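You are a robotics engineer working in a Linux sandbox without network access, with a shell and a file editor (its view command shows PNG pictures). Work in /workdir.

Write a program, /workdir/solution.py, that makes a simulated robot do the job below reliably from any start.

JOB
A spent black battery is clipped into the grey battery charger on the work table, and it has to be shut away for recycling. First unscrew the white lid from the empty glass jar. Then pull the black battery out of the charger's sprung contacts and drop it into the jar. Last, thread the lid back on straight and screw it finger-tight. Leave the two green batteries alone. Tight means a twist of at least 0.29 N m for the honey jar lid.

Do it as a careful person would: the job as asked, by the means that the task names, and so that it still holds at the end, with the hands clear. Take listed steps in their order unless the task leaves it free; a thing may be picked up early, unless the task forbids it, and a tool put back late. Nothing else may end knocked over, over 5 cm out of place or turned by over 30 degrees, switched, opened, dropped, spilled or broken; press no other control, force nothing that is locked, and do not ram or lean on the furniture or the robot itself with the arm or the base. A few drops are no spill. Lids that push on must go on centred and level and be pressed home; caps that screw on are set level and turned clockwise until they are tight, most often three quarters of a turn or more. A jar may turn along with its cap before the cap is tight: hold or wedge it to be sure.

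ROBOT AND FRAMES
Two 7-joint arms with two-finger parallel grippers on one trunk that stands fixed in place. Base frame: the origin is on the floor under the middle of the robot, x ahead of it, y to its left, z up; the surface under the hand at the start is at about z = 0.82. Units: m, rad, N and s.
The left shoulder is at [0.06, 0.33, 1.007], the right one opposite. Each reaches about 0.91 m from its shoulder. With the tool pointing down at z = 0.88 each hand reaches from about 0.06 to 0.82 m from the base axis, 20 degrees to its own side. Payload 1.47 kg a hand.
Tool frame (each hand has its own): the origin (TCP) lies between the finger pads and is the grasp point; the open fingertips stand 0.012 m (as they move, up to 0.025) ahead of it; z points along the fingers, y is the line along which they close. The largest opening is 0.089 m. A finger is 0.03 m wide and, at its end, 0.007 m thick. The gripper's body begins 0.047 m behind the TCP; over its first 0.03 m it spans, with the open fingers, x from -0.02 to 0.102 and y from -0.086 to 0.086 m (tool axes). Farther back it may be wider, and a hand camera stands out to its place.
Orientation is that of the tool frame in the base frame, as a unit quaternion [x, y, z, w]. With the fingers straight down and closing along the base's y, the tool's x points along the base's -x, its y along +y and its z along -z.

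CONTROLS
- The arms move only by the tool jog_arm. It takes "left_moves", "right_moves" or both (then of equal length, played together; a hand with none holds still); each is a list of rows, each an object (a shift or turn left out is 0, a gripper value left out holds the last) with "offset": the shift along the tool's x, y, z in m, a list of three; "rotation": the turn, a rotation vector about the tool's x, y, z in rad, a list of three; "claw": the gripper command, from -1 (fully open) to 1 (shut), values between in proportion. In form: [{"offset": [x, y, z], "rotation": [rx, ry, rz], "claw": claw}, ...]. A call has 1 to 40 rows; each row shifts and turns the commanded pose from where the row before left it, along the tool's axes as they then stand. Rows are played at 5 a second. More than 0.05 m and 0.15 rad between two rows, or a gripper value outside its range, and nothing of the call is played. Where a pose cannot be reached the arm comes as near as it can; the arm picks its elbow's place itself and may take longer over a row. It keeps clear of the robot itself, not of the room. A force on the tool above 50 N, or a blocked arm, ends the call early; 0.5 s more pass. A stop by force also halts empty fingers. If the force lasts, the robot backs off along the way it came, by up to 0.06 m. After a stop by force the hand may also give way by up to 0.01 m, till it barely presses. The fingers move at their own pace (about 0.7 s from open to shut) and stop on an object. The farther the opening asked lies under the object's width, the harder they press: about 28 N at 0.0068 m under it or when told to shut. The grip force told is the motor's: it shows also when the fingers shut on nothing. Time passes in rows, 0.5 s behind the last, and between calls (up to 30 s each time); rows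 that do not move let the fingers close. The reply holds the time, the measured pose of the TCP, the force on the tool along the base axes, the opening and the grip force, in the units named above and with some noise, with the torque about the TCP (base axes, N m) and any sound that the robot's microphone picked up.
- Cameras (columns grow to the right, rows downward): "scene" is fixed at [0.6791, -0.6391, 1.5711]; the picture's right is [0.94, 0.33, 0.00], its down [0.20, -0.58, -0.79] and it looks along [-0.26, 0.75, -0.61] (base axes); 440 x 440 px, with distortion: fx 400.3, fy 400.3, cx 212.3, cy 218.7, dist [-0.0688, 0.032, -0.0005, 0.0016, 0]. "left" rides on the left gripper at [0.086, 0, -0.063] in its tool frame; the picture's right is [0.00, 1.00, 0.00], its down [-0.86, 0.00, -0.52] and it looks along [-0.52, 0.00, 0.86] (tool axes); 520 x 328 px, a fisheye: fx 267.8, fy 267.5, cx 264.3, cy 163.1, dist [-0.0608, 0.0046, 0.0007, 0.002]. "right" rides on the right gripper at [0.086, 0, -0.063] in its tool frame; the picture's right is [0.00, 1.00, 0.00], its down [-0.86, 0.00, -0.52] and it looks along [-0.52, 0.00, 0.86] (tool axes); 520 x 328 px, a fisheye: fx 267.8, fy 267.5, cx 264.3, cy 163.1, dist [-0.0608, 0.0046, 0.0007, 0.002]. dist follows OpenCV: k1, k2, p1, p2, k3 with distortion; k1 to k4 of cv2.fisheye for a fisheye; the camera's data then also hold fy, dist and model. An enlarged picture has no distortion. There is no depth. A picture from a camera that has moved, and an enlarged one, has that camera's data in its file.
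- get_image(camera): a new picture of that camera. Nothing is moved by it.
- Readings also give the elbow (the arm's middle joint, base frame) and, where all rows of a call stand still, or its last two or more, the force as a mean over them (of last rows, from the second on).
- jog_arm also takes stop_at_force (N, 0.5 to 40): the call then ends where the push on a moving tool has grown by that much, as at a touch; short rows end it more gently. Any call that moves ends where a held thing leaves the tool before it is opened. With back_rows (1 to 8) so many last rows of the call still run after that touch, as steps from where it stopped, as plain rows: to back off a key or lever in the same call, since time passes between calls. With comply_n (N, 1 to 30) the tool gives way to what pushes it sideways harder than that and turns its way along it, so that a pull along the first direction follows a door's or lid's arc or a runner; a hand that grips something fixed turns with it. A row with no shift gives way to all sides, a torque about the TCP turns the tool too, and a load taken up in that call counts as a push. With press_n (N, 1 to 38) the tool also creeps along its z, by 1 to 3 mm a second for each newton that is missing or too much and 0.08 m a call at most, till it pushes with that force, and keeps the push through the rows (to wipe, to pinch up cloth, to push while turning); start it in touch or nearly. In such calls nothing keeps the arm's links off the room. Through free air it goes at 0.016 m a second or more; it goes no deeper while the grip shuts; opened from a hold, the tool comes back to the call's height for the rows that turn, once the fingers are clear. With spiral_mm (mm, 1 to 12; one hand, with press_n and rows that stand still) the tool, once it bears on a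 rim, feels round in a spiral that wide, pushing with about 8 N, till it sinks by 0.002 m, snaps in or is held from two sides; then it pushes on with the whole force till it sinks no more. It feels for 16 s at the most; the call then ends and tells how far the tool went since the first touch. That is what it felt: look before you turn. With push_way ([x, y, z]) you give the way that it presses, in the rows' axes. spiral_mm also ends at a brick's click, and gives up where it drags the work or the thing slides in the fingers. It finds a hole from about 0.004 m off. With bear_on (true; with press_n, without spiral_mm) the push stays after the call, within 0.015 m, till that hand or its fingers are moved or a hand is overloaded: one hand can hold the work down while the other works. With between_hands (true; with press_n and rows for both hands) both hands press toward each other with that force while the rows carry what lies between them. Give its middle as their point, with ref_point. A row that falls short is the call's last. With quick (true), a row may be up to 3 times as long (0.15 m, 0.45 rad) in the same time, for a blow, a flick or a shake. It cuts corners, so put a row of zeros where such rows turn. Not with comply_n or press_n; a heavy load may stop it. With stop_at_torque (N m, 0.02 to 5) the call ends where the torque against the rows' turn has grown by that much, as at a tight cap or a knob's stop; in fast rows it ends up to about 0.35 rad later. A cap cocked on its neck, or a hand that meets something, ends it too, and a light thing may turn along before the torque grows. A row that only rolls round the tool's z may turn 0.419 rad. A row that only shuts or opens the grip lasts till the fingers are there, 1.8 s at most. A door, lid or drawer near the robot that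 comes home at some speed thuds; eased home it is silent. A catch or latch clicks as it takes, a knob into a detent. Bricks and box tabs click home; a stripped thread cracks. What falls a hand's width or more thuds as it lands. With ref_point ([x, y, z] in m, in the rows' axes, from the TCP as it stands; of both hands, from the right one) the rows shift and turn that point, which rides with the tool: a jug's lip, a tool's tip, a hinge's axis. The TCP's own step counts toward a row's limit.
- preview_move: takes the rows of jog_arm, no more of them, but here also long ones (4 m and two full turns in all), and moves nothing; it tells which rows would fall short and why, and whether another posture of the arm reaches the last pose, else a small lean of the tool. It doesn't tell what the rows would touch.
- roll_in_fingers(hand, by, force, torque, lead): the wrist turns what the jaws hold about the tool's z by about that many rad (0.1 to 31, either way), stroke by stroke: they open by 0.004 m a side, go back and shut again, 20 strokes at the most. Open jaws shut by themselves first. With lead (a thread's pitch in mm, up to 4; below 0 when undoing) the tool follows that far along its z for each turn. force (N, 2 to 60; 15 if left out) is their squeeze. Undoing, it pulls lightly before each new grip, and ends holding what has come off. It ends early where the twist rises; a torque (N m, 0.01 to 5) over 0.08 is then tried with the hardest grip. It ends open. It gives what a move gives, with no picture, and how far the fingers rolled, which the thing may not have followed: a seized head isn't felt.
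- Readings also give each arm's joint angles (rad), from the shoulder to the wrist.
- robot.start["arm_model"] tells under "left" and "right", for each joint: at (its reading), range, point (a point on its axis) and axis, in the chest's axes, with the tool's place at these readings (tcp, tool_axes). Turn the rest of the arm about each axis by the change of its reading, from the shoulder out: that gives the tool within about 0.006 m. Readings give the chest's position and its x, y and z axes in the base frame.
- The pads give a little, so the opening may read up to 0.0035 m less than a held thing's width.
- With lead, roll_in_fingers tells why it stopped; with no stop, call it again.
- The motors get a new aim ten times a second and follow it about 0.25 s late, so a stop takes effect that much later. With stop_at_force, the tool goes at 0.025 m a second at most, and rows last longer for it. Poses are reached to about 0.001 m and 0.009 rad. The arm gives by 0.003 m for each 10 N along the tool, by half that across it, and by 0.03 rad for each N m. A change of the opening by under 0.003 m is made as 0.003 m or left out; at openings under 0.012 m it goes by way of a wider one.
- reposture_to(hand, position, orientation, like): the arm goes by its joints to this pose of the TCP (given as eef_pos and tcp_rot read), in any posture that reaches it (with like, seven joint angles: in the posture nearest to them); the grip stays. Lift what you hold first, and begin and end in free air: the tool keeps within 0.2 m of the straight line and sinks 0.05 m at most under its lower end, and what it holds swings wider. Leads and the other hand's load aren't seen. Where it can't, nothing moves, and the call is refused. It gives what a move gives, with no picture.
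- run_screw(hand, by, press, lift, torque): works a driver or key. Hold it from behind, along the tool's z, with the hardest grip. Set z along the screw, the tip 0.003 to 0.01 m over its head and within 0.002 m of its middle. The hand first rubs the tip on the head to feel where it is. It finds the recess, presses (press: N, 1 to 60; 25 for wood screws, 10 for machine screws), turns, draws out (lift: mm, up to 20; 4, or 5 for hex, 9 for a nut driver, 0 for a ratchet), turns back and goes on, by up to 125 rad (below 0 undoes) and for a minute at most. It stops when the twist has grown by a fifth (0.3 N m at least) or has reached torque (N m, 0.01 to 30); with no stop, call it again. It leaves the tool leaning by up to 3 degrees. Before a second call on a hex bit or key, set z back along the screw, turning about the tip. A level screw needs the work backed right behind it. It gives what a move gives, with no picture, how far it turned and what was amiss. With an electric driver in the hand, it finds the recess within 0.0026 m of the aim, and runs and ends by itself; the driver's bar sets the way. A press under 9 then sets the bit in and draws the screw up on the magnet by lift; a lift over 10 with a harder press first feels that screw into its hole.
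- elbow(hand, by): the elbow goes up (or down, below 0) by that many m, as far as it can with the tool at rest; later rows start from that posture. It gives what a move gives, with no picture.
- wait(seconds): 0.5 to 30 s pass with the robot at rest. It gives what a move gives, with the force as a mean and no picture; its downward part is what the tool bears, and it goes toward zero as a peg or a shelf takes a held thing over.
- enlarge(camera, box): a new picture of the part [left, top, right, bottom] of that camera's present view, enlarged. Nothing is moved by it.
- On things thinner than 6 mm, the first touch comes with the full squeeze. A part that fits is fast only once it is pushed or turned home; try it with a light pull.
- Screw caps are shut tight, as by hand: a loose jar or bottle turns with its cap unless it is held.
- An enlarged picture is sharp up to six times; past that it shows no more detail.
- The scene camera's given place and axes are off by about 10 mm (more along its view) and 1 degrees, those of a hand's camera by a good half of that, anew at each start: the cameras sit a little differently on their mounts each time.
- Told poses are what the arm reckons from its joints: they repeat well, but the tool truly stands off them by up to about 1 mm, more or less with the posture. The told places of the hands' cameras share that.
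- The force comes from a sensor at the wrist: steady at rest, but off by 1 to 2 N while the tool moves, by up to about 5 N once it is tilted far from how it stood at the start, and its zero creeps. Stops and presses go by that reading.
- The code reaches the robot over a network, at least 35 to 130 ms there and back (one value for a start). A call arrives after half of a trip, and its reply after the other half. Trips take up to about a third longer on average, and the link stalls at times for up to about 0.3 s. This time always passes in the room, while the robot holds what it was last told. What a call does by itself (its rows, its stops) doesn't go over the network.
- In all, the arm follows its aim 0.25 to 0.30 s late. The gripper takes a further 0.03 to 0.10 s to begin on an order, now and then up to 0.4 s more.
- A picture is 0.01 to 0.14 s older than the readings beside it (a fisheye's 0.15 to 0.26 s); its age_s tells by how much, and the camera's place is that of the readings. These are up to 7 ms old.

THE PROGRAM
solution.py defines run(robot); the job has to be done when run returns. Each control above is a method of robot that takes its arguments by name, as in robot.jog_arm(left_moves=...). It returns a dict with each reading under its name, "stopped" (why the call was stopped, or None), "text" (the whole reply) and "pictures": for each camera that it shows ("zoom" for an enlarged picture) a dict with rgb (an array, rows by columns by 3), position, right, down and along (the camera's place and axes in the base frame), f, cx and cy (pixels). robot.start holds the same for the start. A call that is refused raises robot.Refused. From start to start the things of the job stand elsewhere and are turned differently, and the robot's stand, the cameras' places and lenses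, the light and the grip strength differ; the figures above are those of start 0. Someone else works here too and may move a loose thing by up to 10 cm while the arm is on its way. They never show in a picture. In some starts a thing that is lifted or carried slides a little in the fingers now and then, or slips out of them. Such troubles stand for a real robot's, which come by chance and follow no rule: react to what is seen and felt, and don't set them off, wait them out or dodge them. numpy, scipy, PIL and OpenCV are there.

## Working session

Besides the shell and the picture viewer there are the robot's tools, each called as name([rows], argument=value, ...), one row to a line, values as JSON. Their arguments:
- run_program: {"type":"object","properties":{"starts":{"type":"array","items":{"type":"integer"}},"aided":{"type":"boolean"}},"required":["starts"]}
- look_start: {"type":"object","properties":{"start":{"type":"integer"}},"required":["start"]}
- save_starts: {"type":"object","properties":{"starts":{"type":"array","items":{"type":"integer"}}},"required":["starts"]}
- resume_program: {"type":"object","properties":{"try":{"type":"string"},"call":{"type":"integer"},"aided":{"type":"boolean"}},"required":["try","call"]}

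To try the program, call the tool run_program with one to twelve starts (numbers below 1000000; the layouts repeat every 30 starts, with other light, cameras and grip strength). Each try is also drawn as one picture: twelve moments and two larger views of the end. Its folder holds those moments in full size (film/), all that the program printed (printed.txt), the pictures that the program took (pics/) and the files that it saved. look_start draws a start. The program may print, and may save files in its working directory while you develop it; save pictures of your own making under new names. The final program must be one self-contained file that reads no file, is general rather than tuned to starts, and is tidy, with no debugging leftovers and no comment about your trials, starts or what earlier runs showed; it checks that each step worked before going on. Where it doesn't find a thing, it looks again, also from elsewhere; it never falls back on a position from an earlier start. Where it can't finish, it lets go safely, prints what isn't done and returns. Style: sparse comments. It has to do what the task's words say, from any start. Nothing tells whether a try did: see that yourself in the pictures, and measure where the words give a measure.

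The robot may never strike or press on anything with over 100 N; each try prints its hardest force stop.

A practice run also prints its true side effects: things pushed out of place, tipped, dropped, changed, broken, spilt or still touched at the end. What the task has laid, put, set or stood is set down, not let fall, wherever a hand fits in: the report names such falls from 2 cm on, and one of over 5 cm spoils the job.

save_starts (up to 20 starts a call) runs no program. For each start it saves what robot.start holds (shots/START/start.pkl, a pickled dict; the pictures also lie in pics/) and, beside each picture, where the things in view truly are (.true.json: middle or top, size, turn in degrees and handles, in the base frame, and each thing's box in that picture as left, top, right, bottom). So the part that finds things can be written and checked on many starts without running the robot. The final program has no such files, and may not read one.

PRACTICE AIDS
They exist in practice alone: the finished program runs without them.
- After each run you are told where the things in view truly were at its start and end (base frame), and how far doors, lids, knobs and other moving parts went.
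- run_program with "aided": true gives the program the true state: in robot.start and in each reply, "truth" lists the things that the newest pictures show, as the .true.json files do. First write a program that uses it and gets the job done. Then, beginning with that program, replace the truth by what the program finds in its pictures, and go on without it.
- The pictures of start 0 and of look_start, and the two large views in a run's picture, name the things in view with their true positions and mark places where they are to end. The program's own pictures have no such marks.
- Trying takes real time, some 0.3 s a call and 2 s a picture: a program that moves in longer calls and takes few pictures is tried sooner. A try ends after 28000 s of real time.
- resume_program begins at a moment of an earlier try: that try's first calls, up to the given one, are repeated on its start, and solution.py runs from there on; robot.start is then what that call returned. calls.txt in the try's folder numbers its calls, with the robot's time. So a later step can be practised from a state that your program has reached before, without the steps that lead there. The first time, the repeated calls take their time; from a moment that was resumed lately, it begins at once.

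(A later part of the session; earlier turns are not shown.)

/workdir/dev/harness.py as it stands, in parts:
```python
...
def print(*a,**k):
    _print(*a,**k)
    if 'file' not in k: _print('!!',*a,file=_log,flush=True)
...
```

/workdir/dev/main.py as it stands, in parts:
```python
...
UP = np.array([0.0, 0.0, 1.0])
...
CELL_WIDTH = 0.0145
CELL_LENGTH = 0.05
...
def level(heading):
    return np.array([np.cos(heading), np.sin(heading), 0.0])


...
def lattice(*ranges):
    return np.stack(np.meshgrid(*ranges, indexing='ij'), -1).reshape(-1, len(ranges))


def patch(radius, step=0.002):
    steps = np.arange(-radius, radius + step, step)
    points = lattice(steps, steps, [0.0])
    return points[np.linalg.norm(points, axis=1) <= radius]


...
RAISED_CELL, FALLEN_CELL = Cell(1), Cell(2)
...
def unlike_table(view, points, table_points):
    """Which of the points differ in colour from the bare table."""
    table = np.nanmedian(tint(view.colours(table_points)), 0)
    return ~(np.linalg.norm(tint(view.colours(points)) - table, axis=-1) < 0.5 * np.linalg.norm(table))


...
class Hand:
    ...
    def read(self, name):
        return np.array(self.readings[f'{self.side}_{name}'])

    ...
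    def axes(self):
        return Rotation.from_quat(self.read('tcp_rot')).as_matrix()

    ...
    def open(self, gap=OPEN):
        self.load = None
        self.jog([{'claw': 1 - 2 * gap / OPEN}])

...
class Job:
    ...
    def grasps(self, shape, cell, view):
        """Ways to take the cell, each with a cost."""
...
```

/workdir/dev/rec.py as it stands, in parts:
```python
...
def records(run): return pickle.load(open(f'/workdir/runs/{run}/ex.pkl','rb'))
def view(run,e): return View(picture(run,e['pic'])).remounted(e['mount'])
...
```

```bash
cd /workdir; sed -n 420,1022p dev/main.py
```

```text
def tint(rgb):
    return np.diff(np.log(rgb + 10), axis=-1)


def unlike_table(view, points, table_points):
    """Which of the points differ in colour from the bare table."""
    table = np.nanmedian(tint(view.colours(table_points)), 0)
    return ~(np.linalg.norm(tint(view.colours(points)) - table, axis=-1) < 0.5 * np.linalg.norm(table))


# Hands

class Grasp:
    """A way to take the lying cell; a final one holds it across its middle, fit for the jar's mouth."""

    def __init__(self, axes, width, shift, final):
        self.axes, self.width, self.shift, self.final = axes, width, shift, final
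        self.gap = width + 0.008
        self.height = None  # of the TCP over what the cell lay on

    def place(self, cell, back):
        """The TCP with the fingertips this far short of the cell's axis."""
        aside = unit(at_height(self.axes[:, 0], 0)) * self.shift
        return cell[:3] + aside - self.axes[:, 2] * (fingertip(self.width) + back)

    def square_up(self, cell):
        x = level(cell[3] + (np.pi / 2 if self.width == CELL_LENGTH else 0))
        self.axes = frame(self.axes[:, 2], x * np.sign(x @ self.axes[:, 0]))

    def resembles(self, other):
        return (self.width, self.shift) == (other.width, other.shift) and self.axes[:, 2] @ other.axes[:, 2] > 0.97


class Hand:
    def __init__(self, robot, readings, side, home, posture):
        self.robot, self.readings, self.side = robot, readings, side
        self.home, self.posture = np.array(home), posture
        self.mount = np.zeros(6)
        self.load = None  # width of what the hand keeps hold of

    def read(self, name):
        return np.array(self.readings[f'{self.side}_{name}'])

    @property
    def position(self):
        return self.read('eef_pos')

    @property
    def axes(self):
        return Rotation.from_quat(self.read('tcp_rot')).as_matrix()

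    def call(self, control, **arguments):
        try:
            reply = getattr(self.robot, control)(**arguments)
        except self.robot.Refused as refusal:
            raise Mishap(f'{control} was refused: {refusal}')
        self.readings.update(reply)
        return reply

    def jog(self, rows, **options):
        """Play the rows; gives the reason if they were cut short."""
        for first in range(0, len(rows), 40):
            stopped = self.call('jog_arm', **{f'{self.side}_moves': rows[first:first + 40]}, **options)['stopped']
            if self.load and self.read('finger_gap') < 0.5 * self.load:
                self.load = None
                raise Mishap(f'the {self.side} hand lost what it held')
            if stopped:
                return stopped
        return None

    def rows(self, poses):
        poses = [(self.position, self.axes)] + poses
        return [{'offset': (axes.T @ (after - before)).tolist(), 'rotation': turn_of(axes.T @ turned).tolist()}
                for (before, axes), (after, turned) in zip(poses, poses[1:])]

    @staticmethod
    def line(start, end, step):
        shift, swing = end[0] - start[0], turn_of(end[1] @ start[1].T)
        count = int(max(np.linalg.norm(shift) / step, np.linalg.norm(swing) / 0.12)) + 1
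        return [(start[0] + shift * part, turn(swing * part) @ start[1]) for part in np.arange(1, count + 1) / count]

    def path(self, position, axes, step):
        return self.rows(self.line((self.position, self.axes), (position, axes), step))

    def reaches(self, *poses):
        way = [(self.position, self.axes), *poses]
        rows = self.rows([pose for start, end in zip(way, way[1:]) for pose in self.line(start, end, 0.05)])
        return 'every row is in reach' in self.call('preview_move', **{f'{self.side}_moves': rows[:40]})['text']

    def move(self, position, axes, step=0.035, within=0.004, **options):
        for _ in range(4):
            miss, twist = np.linalg.norm(self.position - position), np.linalg.norm(turn_of(axes @ self.axes.T))
            if miss < within and twist < 0.02:
                return
            stopped = self.jog(self.path(position, axes, step), **options)
            if stopped:
                raise Mishap(f'the {self.side} hand was stopped: {stopped}')
        if np.linalg.norm(self.position - position) > 0.005:
            raise Mishap(f'the {self.side} hand cannot get to its place')

    def travel(self, position, axes, height=CARRY):
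        """Move by way of a safe height."""
        self.move(at_height(self.position, max(self.position[2], height)), self.axes)
        self.move(at_height(position, max(position[2], height)), axes)
        self.move(position, axes)

    def feel(self, position, axes, force=3):
        """Creep toward a pose; tells whether something was touched on the way."""
        return self.jog(self.path(position, axes, 0.0015), stop_at_force=force) is not None

    def twist(self, centre, angle, step, **options):
        """Turn anticlockwise about the upright through centre, following the thread."""
        count = int(abs(angle) / step) + 1
        return self.jog(self.rows([(centre + turn(UP * a) @ (self.position - centre) + UP * THREAD_PITCH * a / 2 / np.pi,
                                    turn(UP * a) @ self.axes) for a in angle * np.arange(1, count + 1) / count]),
                        **options)

    def settle(self):
        self.call('wait', seconds=0.5)

    def open(self, gap=OPEN):
        self.load = None
        self.jog([{'claw': 1 - 2 * gap / OPEN}])

    def grip(self, width, slack=0.003):
        self.jog([{'claw': 1}])
        self.settle()
        if abs(self.read('finger_gap') - width) > slack:
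            raise Mishap(f'the {self.side} fingers closed to {self.read("finger_gap")} m')

    def back_off(self):
        """Draw back along the fingers and rise clear of everything on the table."""
        if self.position[2] < 1.0:
            self.move(self.position - 0.07 * self.axes[:, 2], self.axes)
            self.move(at_height(self.position, max(self.position[2], 1.0)), self.axes)

    def rest(self):
        self.back_off()
        self.move(self.home, DOWN)

    def look(self):
        self.settle()
        return View(self.call('get_image', camera=self.side)['pictures'][self.side]).remounted(self.mount)

    def enlarge(self, box):
        return View(self.call('enlarge', camera=self.side, box=[int(v) for v in box])['pictures']['zoom'])

    def close_up(self, view, point, size):
        height, width = view.rgb.shape[:2]
        half = np.clip(view.focal[0] * size / np.linalg.norm(point - view.position), 40, height / 2)
        middle = np.clip(view.project(point), half, [width - half, height - half])
        return self.enlarge([*(middle - half), *(middle + half)]).remounted(self.mount)

    def examine(self, view, shape, guess, depth):
        """State of the shape near the guess, the share of its outline that shows, and the close-up."""
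        close = self.close_up(view, guess[:3], shape.size)
        state, share = fit(shape, align(shape, guess, close, depth), [close])
        return state, share * shape.looks_right(state, close), close

    def sight(self, shape, middle, half, slack=0.008):
        """State of the best match within half of middle and within slack of its height, or None."""
        view = self.look()
        best, best_share = None, 0.6
        for guess in shape.candidates(view, middle, half):
            state, share, _ = self.examine(view, shape, guess, slack)
            if share > best_share and abs(state[2] - middle[2]) < slack:
                best, best_share = state, share
            if best_share > 0.75:
                break
        return best

    def measure(self, shape, guess, name, least=0.55):
        state, share, close = self.examine(self.look(), shape, guess, 0.008)
        if share < least:
            raise Mishap(f'{name} is not where it was')
        return state, close

    def bare_spot(self, wish, radius, allowed):
        """The free place on the table nearest to the wish that is allowed and in reach."""
        view = self.look()
        for spot in sorted(wish + patch(0.15, 0.015), key=lambda spot: apart(spot, wish)):
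            if (spot[0] > 0.32 and allowed(spot)
                    and unlike_table(view, spot + patch(radius, 0.004), wish + patch(0.09, 0.01)).mean() < 0.01
                    and self.reaches((spot + 0.02 * UP, DOWN))):
                return spot
        raise Mishap('there is no free place on the table')

    def calibrate(self, position):
        """Find how the camera sits on its mount, from pictures of the fingers."""
        best = 0.0
        for shift in (0.0, 0.06, -0.06):
            self.move(np.add(position, [shift, 0, 0]), aim(-np.pi / 2, np.radians(50)))
            views, outlines = [], []
            for gap, box in ((0.024, [200, 150, 328, 290]), (0.06, [150, 150, 378, 300]), (OPEN, [100, 150, 428, 328])):
                self.open(gap)
                self.settle()
                views.append(self.enlarge(box))
                points, tangents, brighter = [part @ self.axes.T for part in finger_outline(self.read('finger_gap'))]
                outlines.append((points + self.position, tangents, brighter))
            error, share = mount_error(views, outlines)
            if share > best:
                self.mount, best = error, share
            if best > 0.7:
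                return
        if best < 0.4:
            raise Mishap(f'the {self.side} camera does not make out its fingers')


# The job

class Job:
    def __init__(self, robot):
        readings = dict(robot.start)
        self.left = Hand(robot, readings, 'left', [0.37, 0.38, 1.12], [0.3, -0.5, -0.1, 2.1, 0.0, 1.5, -1.3])
        self.right = Hand(robot, readings, 'right', [0.38, -0.38, 1.12], [-0.1, -0.5, 0.0, 2.1, 0.0, 1.5, 1.5])
        self.jar = None
        self.heading = None  # of the left hand at the jar
        self.parking = None
        self.shut_top = None
        self.grasp = None
        self.failed_grasps = []
        self.lifted = False

    def prepare(self):
        for hand in (self.left, self.right):
            hand.move(at_height(hand.home, 1.17), hand.axes)
        for hand in (self.left, self.right):
            hand.call('reposture_to', hand=hand.side, position=at_height(hand.home, 1.15).tolist(),
                      orientation=Rotation.from_matrix(DOWN).as_quat().tolist(), like=hand.posture)
        for hand, y in ((self.left, 0.25), (self.right, -0.42)):
            hand.calibrate([0.38, y, 1.01])
            hand.rest()

    def search(self, shape, height, last, name):
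        """Find a disc with the right camera: near where it was last seen, else all over the table."""
        lookouts = [(0.38, y) for y in (-0.22, -0.02, -0.42)] + [(0.52, -0.1), (0.3, 0.08), (0.52, -0.4), (0.38, -0.6)]
        if last is not None:
            lookouts.insert(0, (last[0], last[1] - 0.08))
        for x, y in lookouts:
            lookout = np.array([max(x, 0.3), y, height + 0.18])
            lookout[2] = max(lookout[2], 1.06)
            if self.right.reaches((lookout, DOWN)):
                self.right.travel(lookout, DOWN)
                seen = self.right.sight(shape, np.array([x, y + 0.05, height]), 0.24)
                if seen is not None:
                    return seen
        raise Mishap(f'{name} was not found')

    def locate_jar(self, shape):
        """Find the jar and leave the right camera watching it."""
        height = COLLAR_TOP if shape is COLLAR else SHUT_TOP
        self.jar = self.search(shape, height, self.jar, 'the jar')
        self.right.travel(at_height(self.jar + [0, -0.09, 0], 1.06), DOWN)
        self.jar = self.right.measure(shape, self.jar, 'the jar')[0]

    def watch_jar(self, shape):
        if apart(self.right.measure(shape, self.jar, 'the jar', 0.4)[0], self.jar) > 0.005:
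            raise Mishap('the jar has moved')

    def beside_jar(self, back, height):
        return at_height(self.jar - back * level(self.heading), height), aim(self.heading, SIDE_PITCH)

    def choose_heading(self, *stations):
        for self.heading in np.radians([-100, -110, -90, -120, -80, -70, -60]):
            if self.left.reaches(*[self.beside_jar(*station) for station in stations]):
                return
        raise Mishap('the left hand cannot reach the jar')

    def hold_jar(self, shape):
        left = self.left
        if left.load:
            return
        self.locate_jar(shape)
        stations = (0.11, 1.0), (0.075, JAR_GRIP), (0.009, JAR_GRIP)
        self.choose_heading(*stations)
        for station in stations[:2]:
            left.move(*self.beside_jar(*station))
            self.watch_jar(shape)
        left.move(*self.beside_jar(*stations[2]), step=0.02, within=0.002)
        left.grip(JAR_WIDTH)
        left.load = JAR_WIDTH

    def find_parking(self):
        wish = np.array([np.clip(self.jar[0], 0.36, 0.40), self.jar[1] - 0.15, TABLE])
        self.right.travel(at_height(wish + [0, -0.01, 0], 1.08), DOWN)
        self.parking = self.right.bare_spot(wish, 0.06, lambda spot: spot[1] < self.jar[1] - 0.125)

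    def over_jar(self, shape, height):
        self.right.travel(at_height(self.jar, SHUT_TOP + 0.045), DOWN)
        return self.right.sight(shape, at_height(self.jar, height), 0.03)

    def stroke_limits(self):
        """Turns from DOWN, anticlockwise, between which the right hand clears the left one and its own stop."""
        middle = self.heading + np.pi / 2
        wrist = self.right.read('joint angles')[6] + turn_of(self.right.axes @ DOWN.T)[2]
        low = max(middle - 0.55, wrist - 2.7)
        return low, max(middle + 0.55, low + 0.4)

    def take_lid(self, top, angle):
        right = self.right
        right.open(LID_WIDTH + 0.014)
        axes = turn(UP * angle) @ DOWN
        right.move(at_height(top, max(right.position[2], top[2] + LID_GRIP)), axes, within=0.0007)
        right.move(top + LID_GRIP * UP, axes, step=0.005, within=0.0007, stop_at_force=10)
        right.settle()
        force, torque = right.read('mean force'), right.read('wrist_torque')
        right.grip(LID_WIDTH)
        return force[2], torque[2]

    def unscrew(self, top):
        right = self.right
        low, high = self.stroke_limits()
        turned = 0.0
        while turned < 5 * np.pi:
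            rise = min(THREAD_PITCH * turned / 2 / np.pi, THREAD_RISE)
            force, _ = self.take_lid(top + rise * UP, low)
            right.twist(top, high - low, 0.14)
            turned += high - low
            if turned > 4:
                right.jog(right.path(right.position + 0.004 * UP, right.axes, 0.002))
                right.settle()
                if right.read('mean force')[2] - force > -1.2:
                    right.load = LID_WIDTH
                    right.move(at_height(right.position, CARRY), right.axes, step=0.005, stop_at_force=8)
                    return
                right.jog(right.path(right.position - 0.004 * UP, right.axes, 0.004))
        raise Mishap('the lid does not come off')

    def park_lid(self):
        right = self.right
        right.travel(self.parking + (LID_HEIGHT + LID_GRIP + 0.02) * UP, DOWN)
        if not right.feel(self.parking + (LID_HEIGHT - 0.002) * UP, DOWN):
            raise Mishap('the table was not felt under the lid')
        right.open(LID_WIDTH + 0.02)
        right.back_off()
        right.open()

    def uncover(self):
        """Leave the held jar without a lid, and measure where its neck is."""
        if self.right.load:
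            self.park_lid()
        lid = self.over_jar(SHUT_LID, SHUT_TOP)
        if lid is not None:
            self.shut_top = self.shut_top or lid[2]
            self.find_parking()
            self.right.travel(at_height(lid, SHUT_TOP + 0.04), DOWN)
            self.unscrew(lid)
            self.park_lid()
        collar = self.over_jar(COLLAR, COLLAR_TOP)
        if collar is None:
            raise Mishap('the open neck of the jar is not to be seen')
        self.jar = collar

    def open_jar(self):
        self.hold_jar(SHUT_LID)
        self.uncover()
        self.right.rest()
        self.left.open()
        self.left.back_off()

    def find_cell(self):
        left = self.left
        for x, y in ((0.64, 0.03), (0.46, 0.08), (0.62, -0.12), (0.44, -0.08), (0.46, 0.26), (0.68, 0.12),
                     (0.3, 0.12), (0.36, -0.24)):
            lookout = np.array([x, y, 1.06])
            if left.reaches((lookout, outstretched(lookout))):
                left.move(lookout, outstretched(lookout))
                for shape, height, slack in ((RAISED_CELL, 0.034, 0.015), (FALLEN_CELL, 0.008, 0.012)):
                    cell = left.sight(shape, np.array([x + 0.05, y + 0.03, TABLE + height]), 0.2, slack)
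                    if cell is not None:
                        return shape, cell
        raise Mishap('the black battery was not found')

    def grasps(self, shape, cell, view):
        """Ways to take the cell, each with a cost."""
        by_jar = apart(cell, self.jar) < 0.15
        ahead = unit(at_height(self.jar - cell[:3] if by_jar else cell[:3] - LEFT_SHOULDER, 0))
        for quarter in range(4):
            x, y = level(cell[3] + quarter * np.pi / 2), level(cell[3] + (quarter + 1) * np.pi / 2)
            if x @ level(-np.pi / 4) < -0.53:
                continue
            if quarter % 2:
                width, shifts, leans = CELL_LENGTH, (0, 0.009, -0.009), (0,)
            else:
                # On the charger the hand leans, so that the far finger passes over the wall of the bay.
                width, shifts = CELL_WIDTH, (0, 0.025, -0.025)
                leans = (0.35, 0.42, 0.5, 0) if shape is RAISED_CELL else (0, 0.1, 0.2)
            for shift in shifts:
                beside = width / 2 + np.arange(0.002, 0.012, 0.003)
                landing = cell[:3] + lattice(shift + np.linspace(-0.015, 0.015, 7), np.r_[beside, -beside]) @ [x, y]
                taken = np.all([unlike_table(view, landing + UP * z, cell[:3] + patch(0.04)) for z in (-0.007, 0.007)], 0)
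                for (rank, lean), pitch in itertools.product(enumerate(leans), (0, 0.2, 0.35, 0.5)):
                    z = -UP + y * np.sign(y @ ahead) * np.tan(lean) + x * np.sign(x @ ahead) * np.tan(pitch)
                    grasp = Grasp(frame(z, x), width, shift, width == CELL_WIDTH and shift == pitch == 0)
                    cost = (0.02 * rank + 0.2 * pitch + 2 * abs(shift) + 0.1 * (not grasp.final)
                            + 0.03 * (x @ level(-np.pi / 3) < 0) + taken.mean() * (shape is FALLEN_CELL))
                    yield cost, grasp

    def choose_grasp(self, shape, cell, view):
        for _, grasp in sorted(self.grasps(shape, cell, view), key=lambda option: option[0]):
            hand = np.concatenate([grasp.place(cell, back) + hand_points(grasp.gap) @ grasp.axes.T for back in (0, 0.04)])
            low = hand[hand[:, 2] < RIM + 0.005]
            if np.hypot(*(low - self.jar)[:, :2].T).min(initial=1) < JAR_WIDTH / 2 + 0.005:
                continue
            if any(apart(cell, where) < 0.01 and grasp.resembles(other) for where, other in self.failed_grasps):
                continue
            if self.left.reaches(*[(grasp.place(cell, back), grasp.axes) for back in (0.1, -0.012)]):
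                return grasp
        raise Mishap('the black battery is out of reach')

    def pick_cell(self):
        left = self.left
        shape, cell = self.find_cell()
        cell, far = left.measure(shape, cell, 'the battery')
        for back in (0.12, 0.105):
            self.grasp = grasp = self.choose_grasp(shape, cell, far)
            left.move(grasp.place(cell, back), grasp.axes)
            left.open(max(grasp.gap, 0.04))
            cell, far = left.measure(shape, cell, 'the battery')
        left.move(grasp.place(cell, 0.04), grasp.axes)
        cell, near = left.measure(shape, cell, 'the battery')
        both, share = fit(shape, cell, [far, near])
        cell = both if share > 0.6 else cell
        grasp.square_up(cell)
        left.open(grasp.gap)
        left.move(grasp.place(cell, 0.012), grasp.axes, step=0.015, within=0.0006)
        self.failed_grasps.append((cell, grasp))
        if left.feel(grasp.place(cell, -0.0042 if shape is RAISED_CELL else -0.008), grasp.axes):
            if left.position[2] > grasp.place(cell, 0.004)[2]:
                left.move(grasp.place(cell, 0.03), grasp.axes)
                raise Mishap('something is in the way of the fingers')
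            left.jog([{'offset': [0, 0, -0.0007]}])
        left.grip(grasp.width, 0.002)
        self.failed_grasps.pop()
        left.load = grasp.width
        grasp.height = left.position[2] - cell[2] + CELL_WIDTH / 2
        self.lifted = True
        left.move(left.position + 0.016 * UP, grasp.axes, step=0.005)
        if shape is RAISED_CELL:
            left.move(left.position - 0.05 * unit(at_height(left.position - LEFT_SHOULDER, 0)), grasp.axes, step=0.015)
        left.move(left.position - grasp.axes[:, 2] * (CARRY - left.position[2]) / -grasp.axes[2, 2], grasp.axes)

    def lay_cell(self):
        """Lay the held battery on bare table, where it can be taken squarely."""
        left, grasp = self.left, self.grasp
        wish = np.array([np.clip(left.position[0], 0.38, 0.62), max(left.position[1], self.jar[1] + 0.1), TABLE])
        left.travel(at_height(wish, 1.08), grasp.axes)
        spot = left.bare_spot(wish, 0.045, lambda spot: apart(spot, self.jar) > 0.16)
        left.travel(spot + (grasp.height + 0.015) * UP, grasp.axes)
        left.feel(spot + (grasp.height - 0.01) * UP, grasp.axes)
        left.open(grasp.gap)
        left.back_off()

    def drop_cell(self):
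        left = self.left
        inward = np.array([min(left.position[0], 0.6), left.position[1], max(left.position[2], CARRY)])
        left.move(inward, outstretched(inward))
        tip = fingertip(CELL_WIDTH) - 0.004
        stations = (0.1, CARRY + 0.02), (tip, CARRY + 0.02), (tip, RIM + 0.025)
        self.choose_heading(*stations)
        left.move(*self.beside_jar(*stations[0]))
        self.locate_jar(COLLAR)
        for station in stations[1:]:
            left.move(*self.beside_jar(*station), step=0.02)
            self.watch_jar(COLLAR)
        left.open(CELL_WIDTH + 0.015)
        left.move(*self.beside_jar(0.04, 1.0))
        left.open()

    def cell_in_jar(self):
        self.right.rest()
        self.left.move(at_height(self.jar - 0.03 * level(self.heading), 1.0), aim(self.heading, np.radians(45)))
        self.jar, view = self.left.measure(COLLAR, self.jar, 'the jar')
        bottom = at_height(self.jar, TABLE + 0.01) + patch(0.028)
        found = unlike_table(view, bottom, bottom).mean() > 0.06
        self.left.move(at_height(self.jar - 0.1 * level(self.heading), 1.06), DOWN)
        return found

    def move_cell(self):
        if self.lifted and not self.left.load:
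            self.locate_jar(COLLAR)
            if self.cell_in_jar():
                return
        self.right.rest()
        for _ in range(3):
            if not self.left.load:
                self.pick_cell()
            if self.grasp.final:
                self.drop_cell()
                if self.cell_in_jar():
                    return
            else:
                self.lay_cell()
        raise Mishap('the battery is not in the jar')

    def fetch_lid(self):
        right = self.right
        top = self.search(LID, TABLE + LID_HEIGHT, self.parking, 'the lid')
        right.travel(top + 0.05 * UP, DOWN)
        top = right.measure(LID, top, 'the lid')[0]
        self.take_lid(at_height(top, TABLE + LID_HEIGHT), 0.0)
        right.load = LID_WIDTH

    def held_lid(self):
        """Middle of the held lid's top, and the turn that would level it."""
        right = self.right
        state = right.measure(LID, np.r_[right.position - LID_GRIP * UP, 0, 0], 'the lid in the hand')[0]
        return state[:3], turn(-np.r_[state[3:], 0])

    def seat_lid(self):
        right = self.right
        low, high = self.stroke_limits()
        right.travel(at_height(self.jar, CARRY), turn(UP * high) @ DOWN)
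        top, levelling = self.held_lid()
        axes = levelling @ right.axes
        seat = at_height(self.jar, self.shut_top + THREAD_RISE) + levelling @ (right.position - top)
        right.move(seat + 0.012 * UP, axes, step=0.01, within=0.0005)
        touched = right.feel(seat - 0.006 * UP, axes)
        if touched and right.position[2] > seat[2] + 0.003:
            right.jog([{}, {}], press_n=6, spiral_mm=5)
        if not touched or right.position[2] > seat[2] + 0.003:
            right.move(at_height(right.position, CARRY), axes)
            raise Mishap('the lid does not sit on the neck')
        right.load = None

    def screw_on(self):
        right = self.right
        low, high = self.stroke_limits()
        right.jog(right.path(right.position - 0.0007 * UP, right.axes, 0.001))
        right.twist(self.jar, low - high, 0.1, stop_at_torque=0.3)
        turned = high - low
        while turned < 4 * np.pi:
            rise = max(THREAD_RISE - THREAD_PITCH * turned / 2 / np.pi, 0)
            _, idle = self.take_lid(at_height(self.jar, self.shut_top + rise), high)
            angle, torque = high, 0.0
            while angle > low:
                step = 0.025 if torque > 0.15 else 0.13
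                right.twist(self.jar, -step, 0.05)
                angle -= step
                turned += step
                torque = right.read('wrist_torque')[2] - idle
                if torque > TIGHT:
                    right.settle()
                    if right.read('wrist_torque')[2] - idle > TIGHT:
                        return turned
        raise Mishap('the lid does not get tight')

    def close_jar(self):
        if not self.left.load:
            self.left.rest()
        self.hold_jar(COLLAR)
        self.uncover()
        self.fetch_lid()
        self.seat_lid()
        turned = self.screw_on()
        self.right.open()
        self.right.back_off()
        lid = self.over_jar(SHUT_LID, SHUT_TOP)
        if lid is None or turned < np.pi or abs(lid[2] - self.shut_top) > 0.002:
            raise Mishap('the lid is not down straight')

    def withdraw(self):
        """Take the hands that hold nothing out of the way."""
        for hand in (self.right, self.left):
            if not hand.load:
                hand.open(min(hand.read('finger_gap') + 0.015, OPEN))
                hand.rest()
                hand.open()

    def let_go(self):
        if self.right.load:
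            self.park_lid()
        if self.left.load in (CELL_WIDTH, CELL_LENGTH):
            self.right.rest()
            self.lay_cell()
        self.left.load = None
        self.withdraw()


def succeeds(step, job):
    for _ in range(ATTEMPTS):
        try:
            step()
            return True
        except Mishap as mishap:
            print(f'Trouble: {mishap}')
        try:
            job.withdraw()
        except Mishap as mishap:
            print(f'Trouble: {mishap}')
    return False


def run(robot):
    job = Job(robot)
    steps = [(job.prepare, 'getting ready'), (job.open_jar, 'opening the jar'),
             (job.move_cell, 'dropping the battery into the jar'), (job.close_jar, 'screwing the lid on')]
    while steps and succeeds(steps[0][0], job):
        steps.pop(0)
    undone = [name for _, name in steps]
    if not succeeds(job.let_go, job):
        undone.append('clearing the hands')
    print('Not done: ' + ', '.join(undone) if undone else 'The battery is shut in the jar.')
```

```bash
cd /workdir; cat dev/harness.py; cat dev/x_a.py; cat dev/mk.sh dev/lg.sh; ls runs | tail -30
```

```text
# ---- dev harness ----
import pickle, traceback, sys
_log=open('log.txt','w'); _S={'pics':0,'truth':{},'t':0,'ex':[]}
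def _p(*a): print(*a,file=_log,flush=True)
def _f(v,k=4): return '['+' '.join(f'{x:.{k}f}' for x in np.ravel(v))+']'
_N={'honey jar':'jar','honey jar lid':'lid','alkaline battery':'cell'}
_call=Hand.call
def call(self,control,**a):
    r=_call(self,control,**a)
    if 'truth' in r: _S['truth']={_N[t['name']]:t for t in r['truth'] if t['name'] in _N}
    if control in('get_image','enlarge'): _S['pics']+=1; _S['pic']=r['pictures'].get('zoom'); return r
    if control=='preview_move':
        if 'every row' not in r['text']: _p('   preview',r['text'][:200])
        return r
    s=self.side; who=[f.name for f in traceback.extract_stack()[:-1] if f.name in dir(Job)+['calibrate']] or ['-']
    rows=a.get(s+'_moves',[])
    held=''
    for n,w in (('lid',0.059),('cell',0.0145),('cell',0.05)):
        if self.load==w and n in _S['truth']:
            t=_S['truth'][n]; held=f" {n}@{_f((np.array(t['centre'])-self.position)@self.axes*1000,0)} tilt{t['tilt']}"
    heard=r['text'][r['text'].find('heard:'):].split('\n')[0] if 'heard:' in r['text'] else ''
    _p(f"{r.get('time',0):6.1f} {who[-1]:11s} {s[0]} {control[:4]}{len(rows):2d} p{_f(self.position)} g{self.read('finger_gap'):.4f} F{_f(self.read('contact_force'),1)} Tz{self.read('wrist_torque')[2]:.2f} q{_f(self.read('joint angles'),1)}{held} {heard} {(r['stopped'] or '')[:150]}")
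    return r
Hand.call=call
_ex=Hand.examine
def examine(self,view,shape,guess,depth):
    state,share,close=_ex(self,view,shape,guess,depth)
    name={id(LID):'lid',id(SHUT_LID):'shut',id(COLLAR):'collar',id(RAISED_CELL):'cell',id(FALLEN_CELL):'fallen'}[id(shape)]
    t=_S['truth'].get({'shut':'lid','collar':'jar','fallen':'cell'}.get(name,name)); e=''
    if t:
        c=np.array(t['centre'])+[0,0,{'lid':0.007,'shut':0.007,'collar':0.0384,'cell':0,'fallen':0}[name]]
        e='err'+_f((state[:3]-c)*1000,1)+f" tilt{t['tilt']}"
    _p(f"     SEE {name} {self.side[0]} pic{_S['pics']} {_f(state)} share {share:.2f} {e}")
    _S['ex'].append(dict(name=name,side=self.side,pic=_S['pics'],mount=self.mount,guess=guess,depth=depth,state=state,share=share,truth=t,pose=(self.position,self.axes)))
    return state,share,close
Hand.examine=examine
_me=mount_error
def mount_error(v,o):
    e,s=_me(v,o); _p('     CAL',_f(e*1000,1),round(s,2)); return e,s
_ut=unlike_table
def unlike_table(v,p,t):
    r=_ut(v,p,t); _S['ut']=r.mean()
    if p is t: _p('     INJAR',round(r.mean(),3))
    return r
_cg=Job.choose_grasp
def choose_grasp(self,shape,cell,view):
    g=_cg(self,shape,cell,view); best=sorted(self.grasps(shape,cell,view),key=lambda o:o[0])
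    c=[c for c,o in best if o.resembles(g) and o.axes[:,0]@g.axes[:,0]>0.999 and o.axes[:,2]@g.axes[:,2]>0.9999]
    _p(f"     GRASP w{g.width} s{g.shift} z{_f(g.axes[:,2],2)} x{_f(g.axes[:,0],2)} final {g.final} cost {c[0]:.2f} best {best[0][0]:.2f}"); return g
Job.choose_grasp=choose_grasp
def restore(robot,cal,jar,parking):
    job=Job(robot); job.left.mount,job.right.mount=[np.array(c)/1000 for c in cal]
    job.jar=np.array([*jar,COLLAR_TOP]); job.heading=np.radians(-100); job.shut_top=SHUT_TOP; job.parking=np.array([*parking,TABLE])
    return job
_print=print
def print(*a,**k):
    _print(*a,**k)
    if 'file' not in k: _print('!!',*a,file=_log,flush=True)
_run=run
def run(robot):
    try: _run(robot)
    finally: pickle.dump(_S['ex'],open('ex.pkl','wb'))

def run(robot):
    job=Job(robot); l=job.left
    def show(): _p('   ',_S['truth'].get('cell',{}).get('centre'),_S['truth'].get('cell',{}).get('yaw'))
    l.settle(); show()
    l.open(0.0225); show()
    l.move(np.array([0.6106,0.0548,0.8637]),l.axes,step=0.015,within=0.0006); show()
    l.feel(np.array([0.6106,0.0548,0.8428]),l.axes); show()
    l.jog([{'offset':[0,0,-0.0007]}]); show()
    l.jog([{'claw':1}]); show()
    l.settle(); show()
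#!/bin/bash
# mk.sh dev | final | eN
cd /workdir
case $1 in
 dev) cat dev/main.py dev/harness.py $2 > solution.py;;
 final) cp dev/main.py solution.py;;
 *) cat dev/lib.py dev/$1.py > solution.py;;
esac
#!/bin/bash
# compact log
grep -vE "share 0\.[0-4]| wait 0" /workdir/runs/$1/log.txt | sed -E 's/ Tz[-0-9.]+//; s/stopped in row ([0-9]+) \([a-z]+ hand\):/STOP\1/; s/(preview).* would fall short/\1/; s/ +/ /g' | { [ -z "$Q" ] && sed -E 's/ q\[[^]]*\]//' || cat; } | cut -c1-${W:-140}
007_start2
007_start3
007_start4
007_start5
007_start8
008_start0
009_start0
010_start0
011_start1
012_start100
012_start101
013_start0
014_start102
014_start103
014_start104
014_start105
015_start102
016_start102
017_start106
017_start107
017_start108
017_start109
017_start110
017_start111
017_start112
017_start113
017_start114
017_start115
018_start107
019_start112
```

resume_program(try="019_start112", call=304, aided=true)

```text
start 112: the program ran to its end; ended at 312 s after 7 calls; force stops 0; side effects: cell was pushed out of place; picture: runs/020_start112/film.png
truly, at the start (base frame, m): honey jar middle [0.456, -0.192, 0.874], turned 159.0 degrees; alkaline battery middle [0.765, 0.08, 0.853], turned 90.0 degrees; honey jar lid middle [0.456, -0.192, 0.924], turned 159.0 degrees
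truly, at the end (base frame, m): honey jar middle [0.455, -0.192, 0.874], turned 158.0 degrees; alkaline battery middle [0.663, 0.052, 0.827], turned 91.0 degrees; rechargeable battery middle [0.561, 0.055, 0.827], turned -94.0 degrees; rechargeable battery middle [0.529, 0.05, 0.827], turned -92.0 degrees; test bay sprung contact middle [0.635, -0.036, 0.851], slid to -0.0 (shut 0.0, open 0.005); expired pool card middle [0.66, 0.16, 0.82], turned -82.0 degrees; expired library card middle [0.55, 0.16, 0.82], turned -100.0 degrees; battery tester middle [0.67, -0.06, 0.838], turned -90.0 degrees; battery tester test button middle [0.675, -0.06, 0.847], slid to -0.0 (shut 0.0, open 0.003); front charging bay sprung contact middle [0.787, 0.104, 0.853], slid to -0.0 (shut 0.0, open 0.005); battery charger middle [0.822, 0.08, 0.839], turned -90.0 degrees; coloured pencil middle [0.633, -0.17, 0.824], turned 179.0 degrees; back charging bay sprung contact middle [0.842, 0.104, 0.853], slid to -0.0 (shut 0.0, open 0.005); permit form middle [0.6, 0.31, 0.82], its own corners [[0.49, 0.376, 0.82], [0.5, 0.229, 0.82], [0.71, 0.244, 0.82], [0.7, 0.391, 0.82]], 100% lying open; coloured pencil middle [0.633, -0.21, 0.824], turned 179.0 degrees; honey jar lid middle [0.4, -0.341, 0.827], turned 91.0 degrees
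truly, parts that move: card shredder power switch slides from 0 (shut) to 12 (open) mm: 0 at the start, 0 to 0 on the way, 0 at the end; test bay sprung contact slides from 0 (shut) to 5 (open) mm: -0 at the start, -0 to -0 on the way, -0 at the end; battery tester test button slides from 0 (shut) to 3 (open) mm: -0 at the start, -0 to -0 on the way, -0 at the end; front charging bay sprung contact slides from 0 (shut) to 5 (open) mm: -0 at the start, -0 to -0 on the way, -0 at the end; back charging bay sprung contact slides from 0 (shut) to 5 (open) mm: -0 at the start, -0 to -0 on the way, -0 at the end
```

```bash
cd /workdir; cat runs/020_start112/log.txt | cut -c1-200; grep -n -B6 -A12 "^ 30[5-9]\.\|^ 31[0-2]\." runs/019_start112/log.txt | sed -E 's/ q\[[^]]*\]//' | cut -c1-170 | head -50
```

```text
 303.1 -           l wait 0 p[0.6104 0.0553 0.8898] g0.0400 F[-0.2 0.5 0.4] Tz-0.01 q[0.9 0.6 -0.6 1.5 0.3 1.1 -1.4]  
    [0.663, 0.052, 0.827] 91.0
 304.0 -           l jog_ 1 p[0.6104 0.0553 0.8898] g0.0220 F[-0.1 0.6 0.3] Tz-0.01 q[0.9 0.6 -0.6 1.5 0.3 1.1 -1.4]  
    [0.663, 0.052, 0.827] 91.0
 305.0 -           l jog_ 2 p[0.6105 0.0545 0.8635] g0.0220 F[-0.4 -0.1 0.0] Tz-0.01 q[0.9 0.7 -0.6 1.5 0.4 1.1 -1.4]  
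    [0.663, 0.052, 0.827] 91.0
 308.5 -           l jog_14 p[0.6111 0.0546 0.8463] g0.0220 F[-0.6 0.5 0.8] Tz0.00 q[0.9 0.7 -0.6 1.5 0.4 1.0 -1.4]  stopped in row 14 (left hand): the force on the tool changed by as much as was aske
    [0.663, 0.052, 0.827] 91.0
 309.3 -           l jog_ 1 p[0.6109 0.0547 0.8469] g0.0220 F[-0.2 0.5 0.4] Tz0.00 q[0.9 0.7 -0.6 1.5 0.4 1.0 -1.4]  
    [0.663, 0.052, 0.827] 91.0
 310.4 -           l jog_ 1 p[0.6110 0.0546 0.8473] g0.0000 F[-0.2 0.4 0.1] Tz-0.01 q[0.9 0.7 -0.6 1.5 0.4 1.0 -1.4]  
    [0.663, 0.052, 0.827] 91.0
 311.5 -           l wait 0 p[0.6110 0.0546 0.8472] g0.0000 F[-0.4 0.5 0.0] Tz-0.01 q[0.9 0.7 -0.6 1.5 0.4 1.0 -1.4]  
    [0.663, 0.052, 0.827] 91.0
125-     SEE fallen l pic65 [0.6109 0.0548 0.8251 1.5112] share 0.98 err[0.9 -0.2 -1.9] tilt27
126- 300.3 pick_cell   l jog_ 2 p[0.6113 0.0550 0.8904] g0.0400 F[-0.5 0.2 0.4] Tz0.00  
127- 301.4 pick_cell   l wait 0 p[0.6106 0.0551 0.8896] g0.0400 F[-0.1 0.1 0.4] Tz0.00  
128-     SEE fallen l pic67 [0.6108 0.0549 0.8258 1.5130] share 0.95 err[0.8 -0.1 -1.2] tilt27
129- 302.9 pick_cell   l jog_ 1 p[0.6106 0.0551 0.8896] g0.0220 F[-0.3 0.1 0.2] Tz0.00  
130- 303.9 pick_cell   l jog_ 2 p[0.6106 0.0544 0.8637] g0.0220 F[-0.6 0.2 0.3] Tz0.00  
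131: 307.4 pick_cell   l jog_14 p[0.6107 0.0539 0.8463] g0.0220 F[-0.4 0.2 0.7] Tz-0.01  stopped in row 14 (left hand): the force on the tool changed by as much as was as
132: 308.2 pick_cell   l jog_ 1 p[0.6107 0.0541 0.8475] g0.0220 F[-0.4 0.2 0.4] Tz0.00  
133: 309.4 pick_cell   l jog_ 1 p[0.6107 0.0541 0.8475] g0.0000 F[-0.3 0.5 0.3] Tz0.00  
134: 310.4 pick_cell   l wait 0 p[0.6107 0.0541 0.8475] g0.0000 F[-0.4 0.2 0.4] Tz0.00  
135-!! Trouble: the left fingers closed to 0.0 m
136: 311.2 withdraw    r jog_ 1 p[0.3804 -0.3783 1.1206] g0.0887 F[0.0 0.2 -0.1] Tz0.00  
137: 312.0 withdraw    r jog_ 1 p[0.3804 -0.3783 1.1206] g0.0887 F[-0.2 0.0 -0.1] Tz0.00  
138- 313.1 withdraw    l jog_ 1 p[0.6107 0.0541 0.8475] g0.0149 F[-0.4 0.2 0.4] Tz0.00  
139- 314.3 withdraw    l jog_ 3 p[0.6110 0.0547 0.9178] g0.0149 F[-0.5 0.0 0.2] Tz-0.01  
140- 315.5 withdraw    l jog_ 3 p[0.6105 0.0540 0.9986] g0.0149 F[0.0 0.1 -0.3] Tz-0.01  
141- 318.7 withdraw    l jog_13 p[0.3691 0.3805 1.1196] g0.0149 F[-0.3 0.1 0.2] Tz-0.01  
142- 320.1 withdraw    l jog_ 1 p[0.3692 0.3805 1.1201] g0.0887 F[-0.4 -0.2 0.1] Tz-0.02  
143- 321.7 search      r jog_ 4 p[0.4543 -0.2728 1.0923] g0.0887 F[0.0 0.0 -0.1] Tz0.01  
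144- 322.8 search      r wait 0 p[0.4543 -0.2726 1.0924] g0.0887 F[-0.1 0.0 -0.1] Tz0.00  
145-     SEE collar r pic69 [0.4545 -0.1903 0.9112] share 0.94 err[-0.5 1.7 -1.2] tilt0
146- 323.8 locate_jar  r jog_ 1 p[0.4547 -0.2809 1.0601] g0.0887 F[0.2 0.2 0.0] Tz0.01  
147- 324.8 locate_jar  r wait 0 p[0.4548 -0.2805 1.0599] g0.0887 F[-0.2 0.3 0.0] Tz0.01  
148-     SEE collar r pic71 [0.4544 -0.1903 0.9115] share 0.93 err[-0.6 1.7 -0.9] tilt0
149- 326.4 cell_in_jar r jog_ 4 p[0.3795 -0.3800 1.1198] g0.0887 F[-0.2 0.0 -0.5] Tz0.00  
```

```bash
cd /workdir; grep -n "SEE fallen\|GRASP\|!!" runs/019_start112/log.txt | grep -v "share 0\.[0-4]" | cut -c1-150; sed -n 295,312p runs/019_start112/calls.txt | cut -c1-160
```

```text
24:     SEE fallen l pic17 [0.5625 0.0542 0.8263 1.5073] share 0.86 err[0.5 -1.8 -0.7] tilt52
26:     SEE fallen l pic19 [0.5626 0.0541 0.8267 1.5082] share 0.86 err[0.6 -1.9 -0.3] tilt52
27:     GRASP w0.05 s0.009 z[0.00 -0.00 -1.00] x[1.00 -0.06 0.00] final False cost 0.17 best 0.17
31:     SEE fallen l pic21 [0.5618 0.0543 0.8275 1.5106] share 0.71 err[-0.2 -1.7 0.5] tilt52
32:     GRASP w0.05 s0 z[0.00 -0.00 -1.00] x[1.00 -0.06 0.00] final False cost 0.10 best 0.10
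36:     SEE fallen l pic23 [0.5621 0.0547 0.8274 1.5107] share 0.74 err[0.1 -1.3 0.4] tilt52
39:     SEE fallen l pic25 [0.5621 0.0546 0.8277 1.4969] share 0.90 err[0.1 -1.4 0.7] tilt52
64:     SEE fallen l pic34 [0.5807 0.0536 0.8246 1.5052] share 0.74 err[0.7 -1.4 -2.4] tilt27
68:     SEE fallen l pic38 [0.7195 -0.0522 0.8352 1.5759] share 0.52 err[139.5 -107.2 8.2] tilt27
70:     SEE fallen l pic40 [0.5806 0.0539 0.8239 1.5048] share 0.74 err[0.6 -1.1 -3.1] tilt27
71:     GRASP w0.05 s0 z[0.00 -0.00 -1.00] x[1.00 -0.07 0.00] final False cost 0.10 best 0.10
75:     SEE fallen l pic42 [0.5789 0.0533 0.8273 1.4197] share 0.64 err[-1.1 -1.7 0.3] tilt27
76:     GRASP w0.05 s0 z[0.00 -0.00 -1.00] x[0.99 -0.15 0.00] final False cost 0.10 best 0.10
80:     SEE fallen l pic44 [0.5788 0.0534 0.8276 1.4101] share 0.69 err[-1.2 -1.6 0.6] tilt27
83:     SEE fallen l pic46 [0.5802 0.0532 0.8269 1.5172] share 0.90 err[0.2 -1.8 -0.1] tilt27
113:     SEE fallen l pic59 [0.6108 0.0541 0.8244 1.5109] share 0.95 err[0.8 -0.9 -2.6] tilt27
115:     SEE fallen l pic61 [0.6108 0.0540 0.8247 1.5113] share 0.90 err[0.8 -1.0 -2.3] tilt27
116:     GRASP w0.0145 s0 z[0.00 -0.00 -1.00] x[-0.06 -1.00 0.00] final True cost 0.04 best 0.04
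120:     SEE fallen l pic63 [0.6107 0.0547 0.8250 1.5113] share 0.98 err[0.7 -0.3 -2.0] tilt27
121:     GRASP w0.0145 s0 z[0.00 -0.00 -1.00] x[-0.06 -1.00 0.00] final True cost 0.04 best 0.04
125:     SEE fallen l pic65 [0.6109 0.0548 0.8251 1.5112] share 0.98 err[0.9 -0.2 -1.9] tilt27
128:     SEE fallen l pic67 [0.6108 0.0549 0.8258 1.5130] share 0.95 err[0.8 -0.1 -1.2] tilt27
135:!! Trouble: the left fingers closed to 0.0 m
163:     SEE fallen l pic81 [0.6642 0.0515 0.8269 5.5164] share 0.90 err[0.2 -0.5 -0.1] tilt171
165:     SEE fallen l pic83 [0.6642 0.0515 0.8269 5.5166] share 0.88 err[0.2 -0.5 -0.1] tilt171
166:     GRASP w0.0145 s0 z[0.00 0.00 -1.00] x[0.72 -0.69 0.00] final True cost 0.00 best 0.00
170:     SEE fallen l pic85 [0.6629 0.0517 0.8265 5.5113] share 1.00 err[-1.1 -0.3 -0.5] tilt171
171:     GRASP w0.0145 s0 z[0.00 0.00 -1.00] x[0.72 -0.70 0.00] final True cost 0.00 best 0.00
175:     SEE fallen l pic87 [0.6629 0.0518 0.8267 5.5106] share 1.00 err[-1.1 -0.2 -0.3] tilt171
178:     SEE fallen l pic89 [0.6629 0.0519 0.8271 5.5111] share 1.00 err[-1.1 -0.1 0.1] tilt171
210:!! True
295 296.4 s preview_move
296 297.1 s jog_arm
297 297.9 s jog_arm
298 299.0 s wait
299 299.0 s get_image
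300 299.1 s enlarge
301 300.3 s jog_arm
302 301.4 s wait
303 301.4 s get_image
304 301.5 s enlarge
305 302.9 s jog_arm
306 303.9 s jog_arm
307 307.4 s jog_arm
308 308.2 s jog_arm
309 309.4 s jog_arm
310 310.4 s wait
311 311.2 s jog_arm
312 312.0 s jog_arm
```

```bash
cd /workdir; python - <<'EOF'
import re
s=open('dev/main.py').read()
old=s[s.index("            for shift in shifts:\n                beside = width"):s.index("                for (rank, lean), pitch")]
new='''            for shift in shifts:
                crowding = clutter(view, cell, x, y, width, shift) if shape is FALLEN_CELL else 0
'''
s=s.replace(old,new)
s=s.replace("""                            + 0.03 * (x @ level(-np.pi / 3) < 0) + taken.mean() * (shape is FALLEN_CELL))""",
"""                            + 0.03 * (x @ level(-np.pi / 3) < 0) + 2 * crowding)""")
s=s.replace('''# Hands

class Grasp:''','''def clutter(view, cell, x, y, width, shift):
    """The share of the table under and between the open fingers that other things take up."""
    zone = lattice(shift + np.linspace(-0.015, 0.015, 16), np.linspace(-1, 1, 25) * (width / 2 + 0.011)) @ [x, y]
    beside = ((abs(zone @ level(cell[3])) > CELL_LENGTH / 2 + 0.0015)
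              | (abs(zone @ level(cell[3] + np.pi / 2)) > CELL_WIDTH / 2 + 0.0015))
    taken = [unlike_table(view, cell[:3] + zone + UP * z, cell[:3] + patch(0.04)) for z in (-0.007, 0.007)]
    return np.mean(beside & np.all(taken, 0))


# Hands

class Grasp:''')
open('dev/main.py','w').write(s)
EOF
cat dev/t7.py | head -30; ls runs/019_start112/pics | head -6; ls runs/018_start107/pics | wc -l
```

```text
import sys,glob
from rec import *
from multiprocessing import Pool
def one(run):
  real=[];fake=[(0,0)]
  for e in records(run):
    if e['name']!='cell' or not e['truth']: continue
    c=np.array(e['truth']['centre']); g=e['guess']
    v=view(run,e); x,s=fit(CELL,align(CELL,g,v,e.get('depth',0.03)),[v]); s*=CELL.looks_right(x,v)
    ray=unit(c-v.position); d=g[:3]-c; off=np.linalg.norm(d-ray*(d@ray))
    dh=abs((g[3]-np.radians(e['truth']['yaw'])+np.pi)%(2*np.pi)-np.pi)
    if off<0.012 and dh<0.5: real.append(f"{e['pic']}:{e['share']:.2f}>{s:.2f}{np.round((x[:3]-c)*1000,1)}")
    else: fake.append((round(s,2),e['pic']))
  return f"{run[4:]} {' '.join(real)} fake {max(fake)}"
if __name__=='__main__':
  runs=[d.split('/')[-1] for p in sys.argv[1:] for d in sorted(glob.glob('../runs/'+p))]
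  for r in Pool(2).map(one,runs): print(r)
180_right.json
180_right.png
181_zoom.json
181_zoom.png
184_right.json
184_right.png
2
```

```bash
cd /workdir/dev; cat rec.py; cat > t9.py <<'EOF'
import sys
from rec import *
run=sys.argv[1]
job=Job.__new__(Job); job.jar=np.array([0.455,-0.192,0.91])
for e in records(run):
    if e['name']!='fallen' or e['share']<0.6: continue
    v=view(run,e); cell=e['state']; out=[]
    for q,w,shs in ((0,CELL_WIDTH,(0,0.025,-0.025)),(1,CELL_LENGTH,(0,0.009,-0.009))):
        x,y=level(cell[3]+q*np.pi/2),level(cell[3]+(q+1)*np.pi/2)
        out+=[round(clutter(v,cell,x,y,w,s),2) for s in shs]
    c,g=min(job.grasps(FALLEN_CELL,cell,v),key=lambda o:o[0])
    print(e['pic'],np.round(cell[:2],3),*out,'best',round(c,2),g.width,np.round(g.axes[:,0]*g.shift,3))
EOF
python t9.py 019_start112
```

```text
import pickle,glob,json,numpy as np,cv2
from main import *
SH={'lid':LID,'shut':SHUT_LID,'collar':COLLAR,'cell':RAISED_CELL,'fallen':FALLEN_CELL}
def files(run): return [f for f in sorted(glob.glob(f'/workdir/runs/{run}/pics/*.png'),key=lambda f:int(f.split('/')[-1].split('_')[0])) if '/000_' not in f]
def picture(run,n):
    f=files(run)[n-1]; d=json.load(open(f[:-4]+'.json')); d['rgb']=cv2.imread(f)[:,:,::-1]; return d
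def records(run): return pickle.load(open(f'/workdir/runs/{run}/ex.pkl','rb'))
def view(run,e): return View(picture(run,e['pic'])).remounted(e['mount'])
def draw(run,e,state=None,size=480):
    p=picture(run,e['pic']); v=View(p).remounted(e['mount']); im=p['rgb'][:,:,::-1].copy()
    for u in v.project(SH[e['name']].outline(e['state'] if state is None else state,v)[0]): cv2.circle(im,tuple(np.round(u*8).astype(int)),10,(0,0,255),-1,shift=3)
    cv2.putText(im,f"{run[4:]} {e['pic']} {e['name']} {e['share']:.2f}",(4,18),0,0.6,(0,255,255),2)
    return cv2.resize(im,(size*im.shape[1]//im.shape[0],size),interpolation=cv2.INTER_AREA)
def sheet(ims,cols=4):
    rows=[np.hstack(ims[i:i+cols]) for i in range(0,len(ims),cols)]; W=max(r.shape[1] for r in rows)
    cv2.imwrite('/workdir/dev/v.png',np.vstack([np.pad(r,((0,0),(0,W-r.shape[1]),(0,0))) for r in rows]))
if __name__=='__main__':
    import sys; ims=[]
    for a in sys.argv[1:]:
        run,ns=a.split(':'); R={e['pic']:e for e in records(run)}
        for n in map(int,ns.split(',')):
            if n in R: ims.append(draw(run,R[n]))
            else: im=picture(run,n)['rgb'][:,:,::-1]; ims.append(cv2.resize(im,(480*im.shape[1]//im.shape[0],480)))
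    sheet(ims)
17 [0.563 0.054] 0.33 0.09 0.27 0.21 0.35 0.06 best 0.25 0.05 [ 0.009 -0.001  0.   ]
19 [0.563 0.054] 0.32 0.08 0.28 0.21 0.33 0.05 best 0.21 0.05 [ 0.009 -0.001  0.   ]
21 [0.562 0.054] 0.3 0.11 0.16 0.17 0.32 0.01 best 0.14 0.05 [ 0.009 -0.001  0.   ]
23 [0.562 0.055] 0.31 0.11 0.16 0.17 0.31 0.0 best 0.12 0.05 [ 0.009 -0.001  0.   ]
25 [0.562 0.055] 0.35 0.12 0.2 0.2 0.32 0.03 best 0.18 0.05 [ 0.009 -0.001  0.   ]
34 [0.581 0.054] 0.25 0.08 0.12 0.12 0.25 0.03 best 0.17 0.05 [ 0.009 -0.001  0.   ]
40 [0.581 0.054] 0.22 0.08 0.12 0.12 0.25 0.03 best 0.18 0.05 [ 0.009 -0.001  0.   ]
42 [0.579 0.053] 0.31 0.12 0.17 0.18 0.25 0.01 best 0.14 0.05 [ 0.009 -0.001  0.   ]
44 [0.579 0.053] 0.32 0.11 0.14 0.17 0.25 0.02 best 0.16 0.05 [ 0.009 -0.001  0.   ]
46 [0.58  0.053] 0.32 0.14 0.15 0.18 0.28 0.03 best 0.18 0.05 [ 0.009 -0.     0.   ]
59 [0.611 0.054] 0.01 0.0 0.02 0.01 0.0 0.01 best 0.02 0.0145 [-0. -0.  0.]
61 [0.611 0.054] 0.02 0.0 0.02 0.02 0.0 0.01 best 0.04 0.0145 [-0. -0.  0.]
63 [0.611 0.055] 0.02 0.0 0.02 0.02 0.0 0.01 best 0.04 0.0145 [-0. -0.  0.]
65 [0.611 0.055] 0.02 0.0 0.03 0.01 0.0 0.02 best 0.04 0.0145 [-0. -0.  0.]
67 [0.611 0.055] 0.04 0.0 0.04 0.04 0.0 0.02 best 0.07 0.0145 [-0. -0.  0.]
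81 [0.664 0.051] 0.0 0.0 0.0 0.0 0.0 0.0 best 0.0 0.0145 [ 0. -0.  0.]
83 [0.664 0.052] 0.0 0.0 0.0 0.0 0.0 0.0 best 0.0 0.0145 [ 0. -0.  0.]
85 [0.663 0.052] 0.0 0.1 0.0 0.05 0.04 0.04 best 0.0 0.0145 [ 0. -0.  0.]
87 [0.663 0.052] 0.0 0.12 0.0 0.06 0.04 0.05 best 0.0 0.0145 [ 0. -0.  0.]
89 [0.663 0.052] 0.0 0.2 0.0 0.08 0.06 0.08 best 0.0 0.0145 [ 0. -0.  0.]
```

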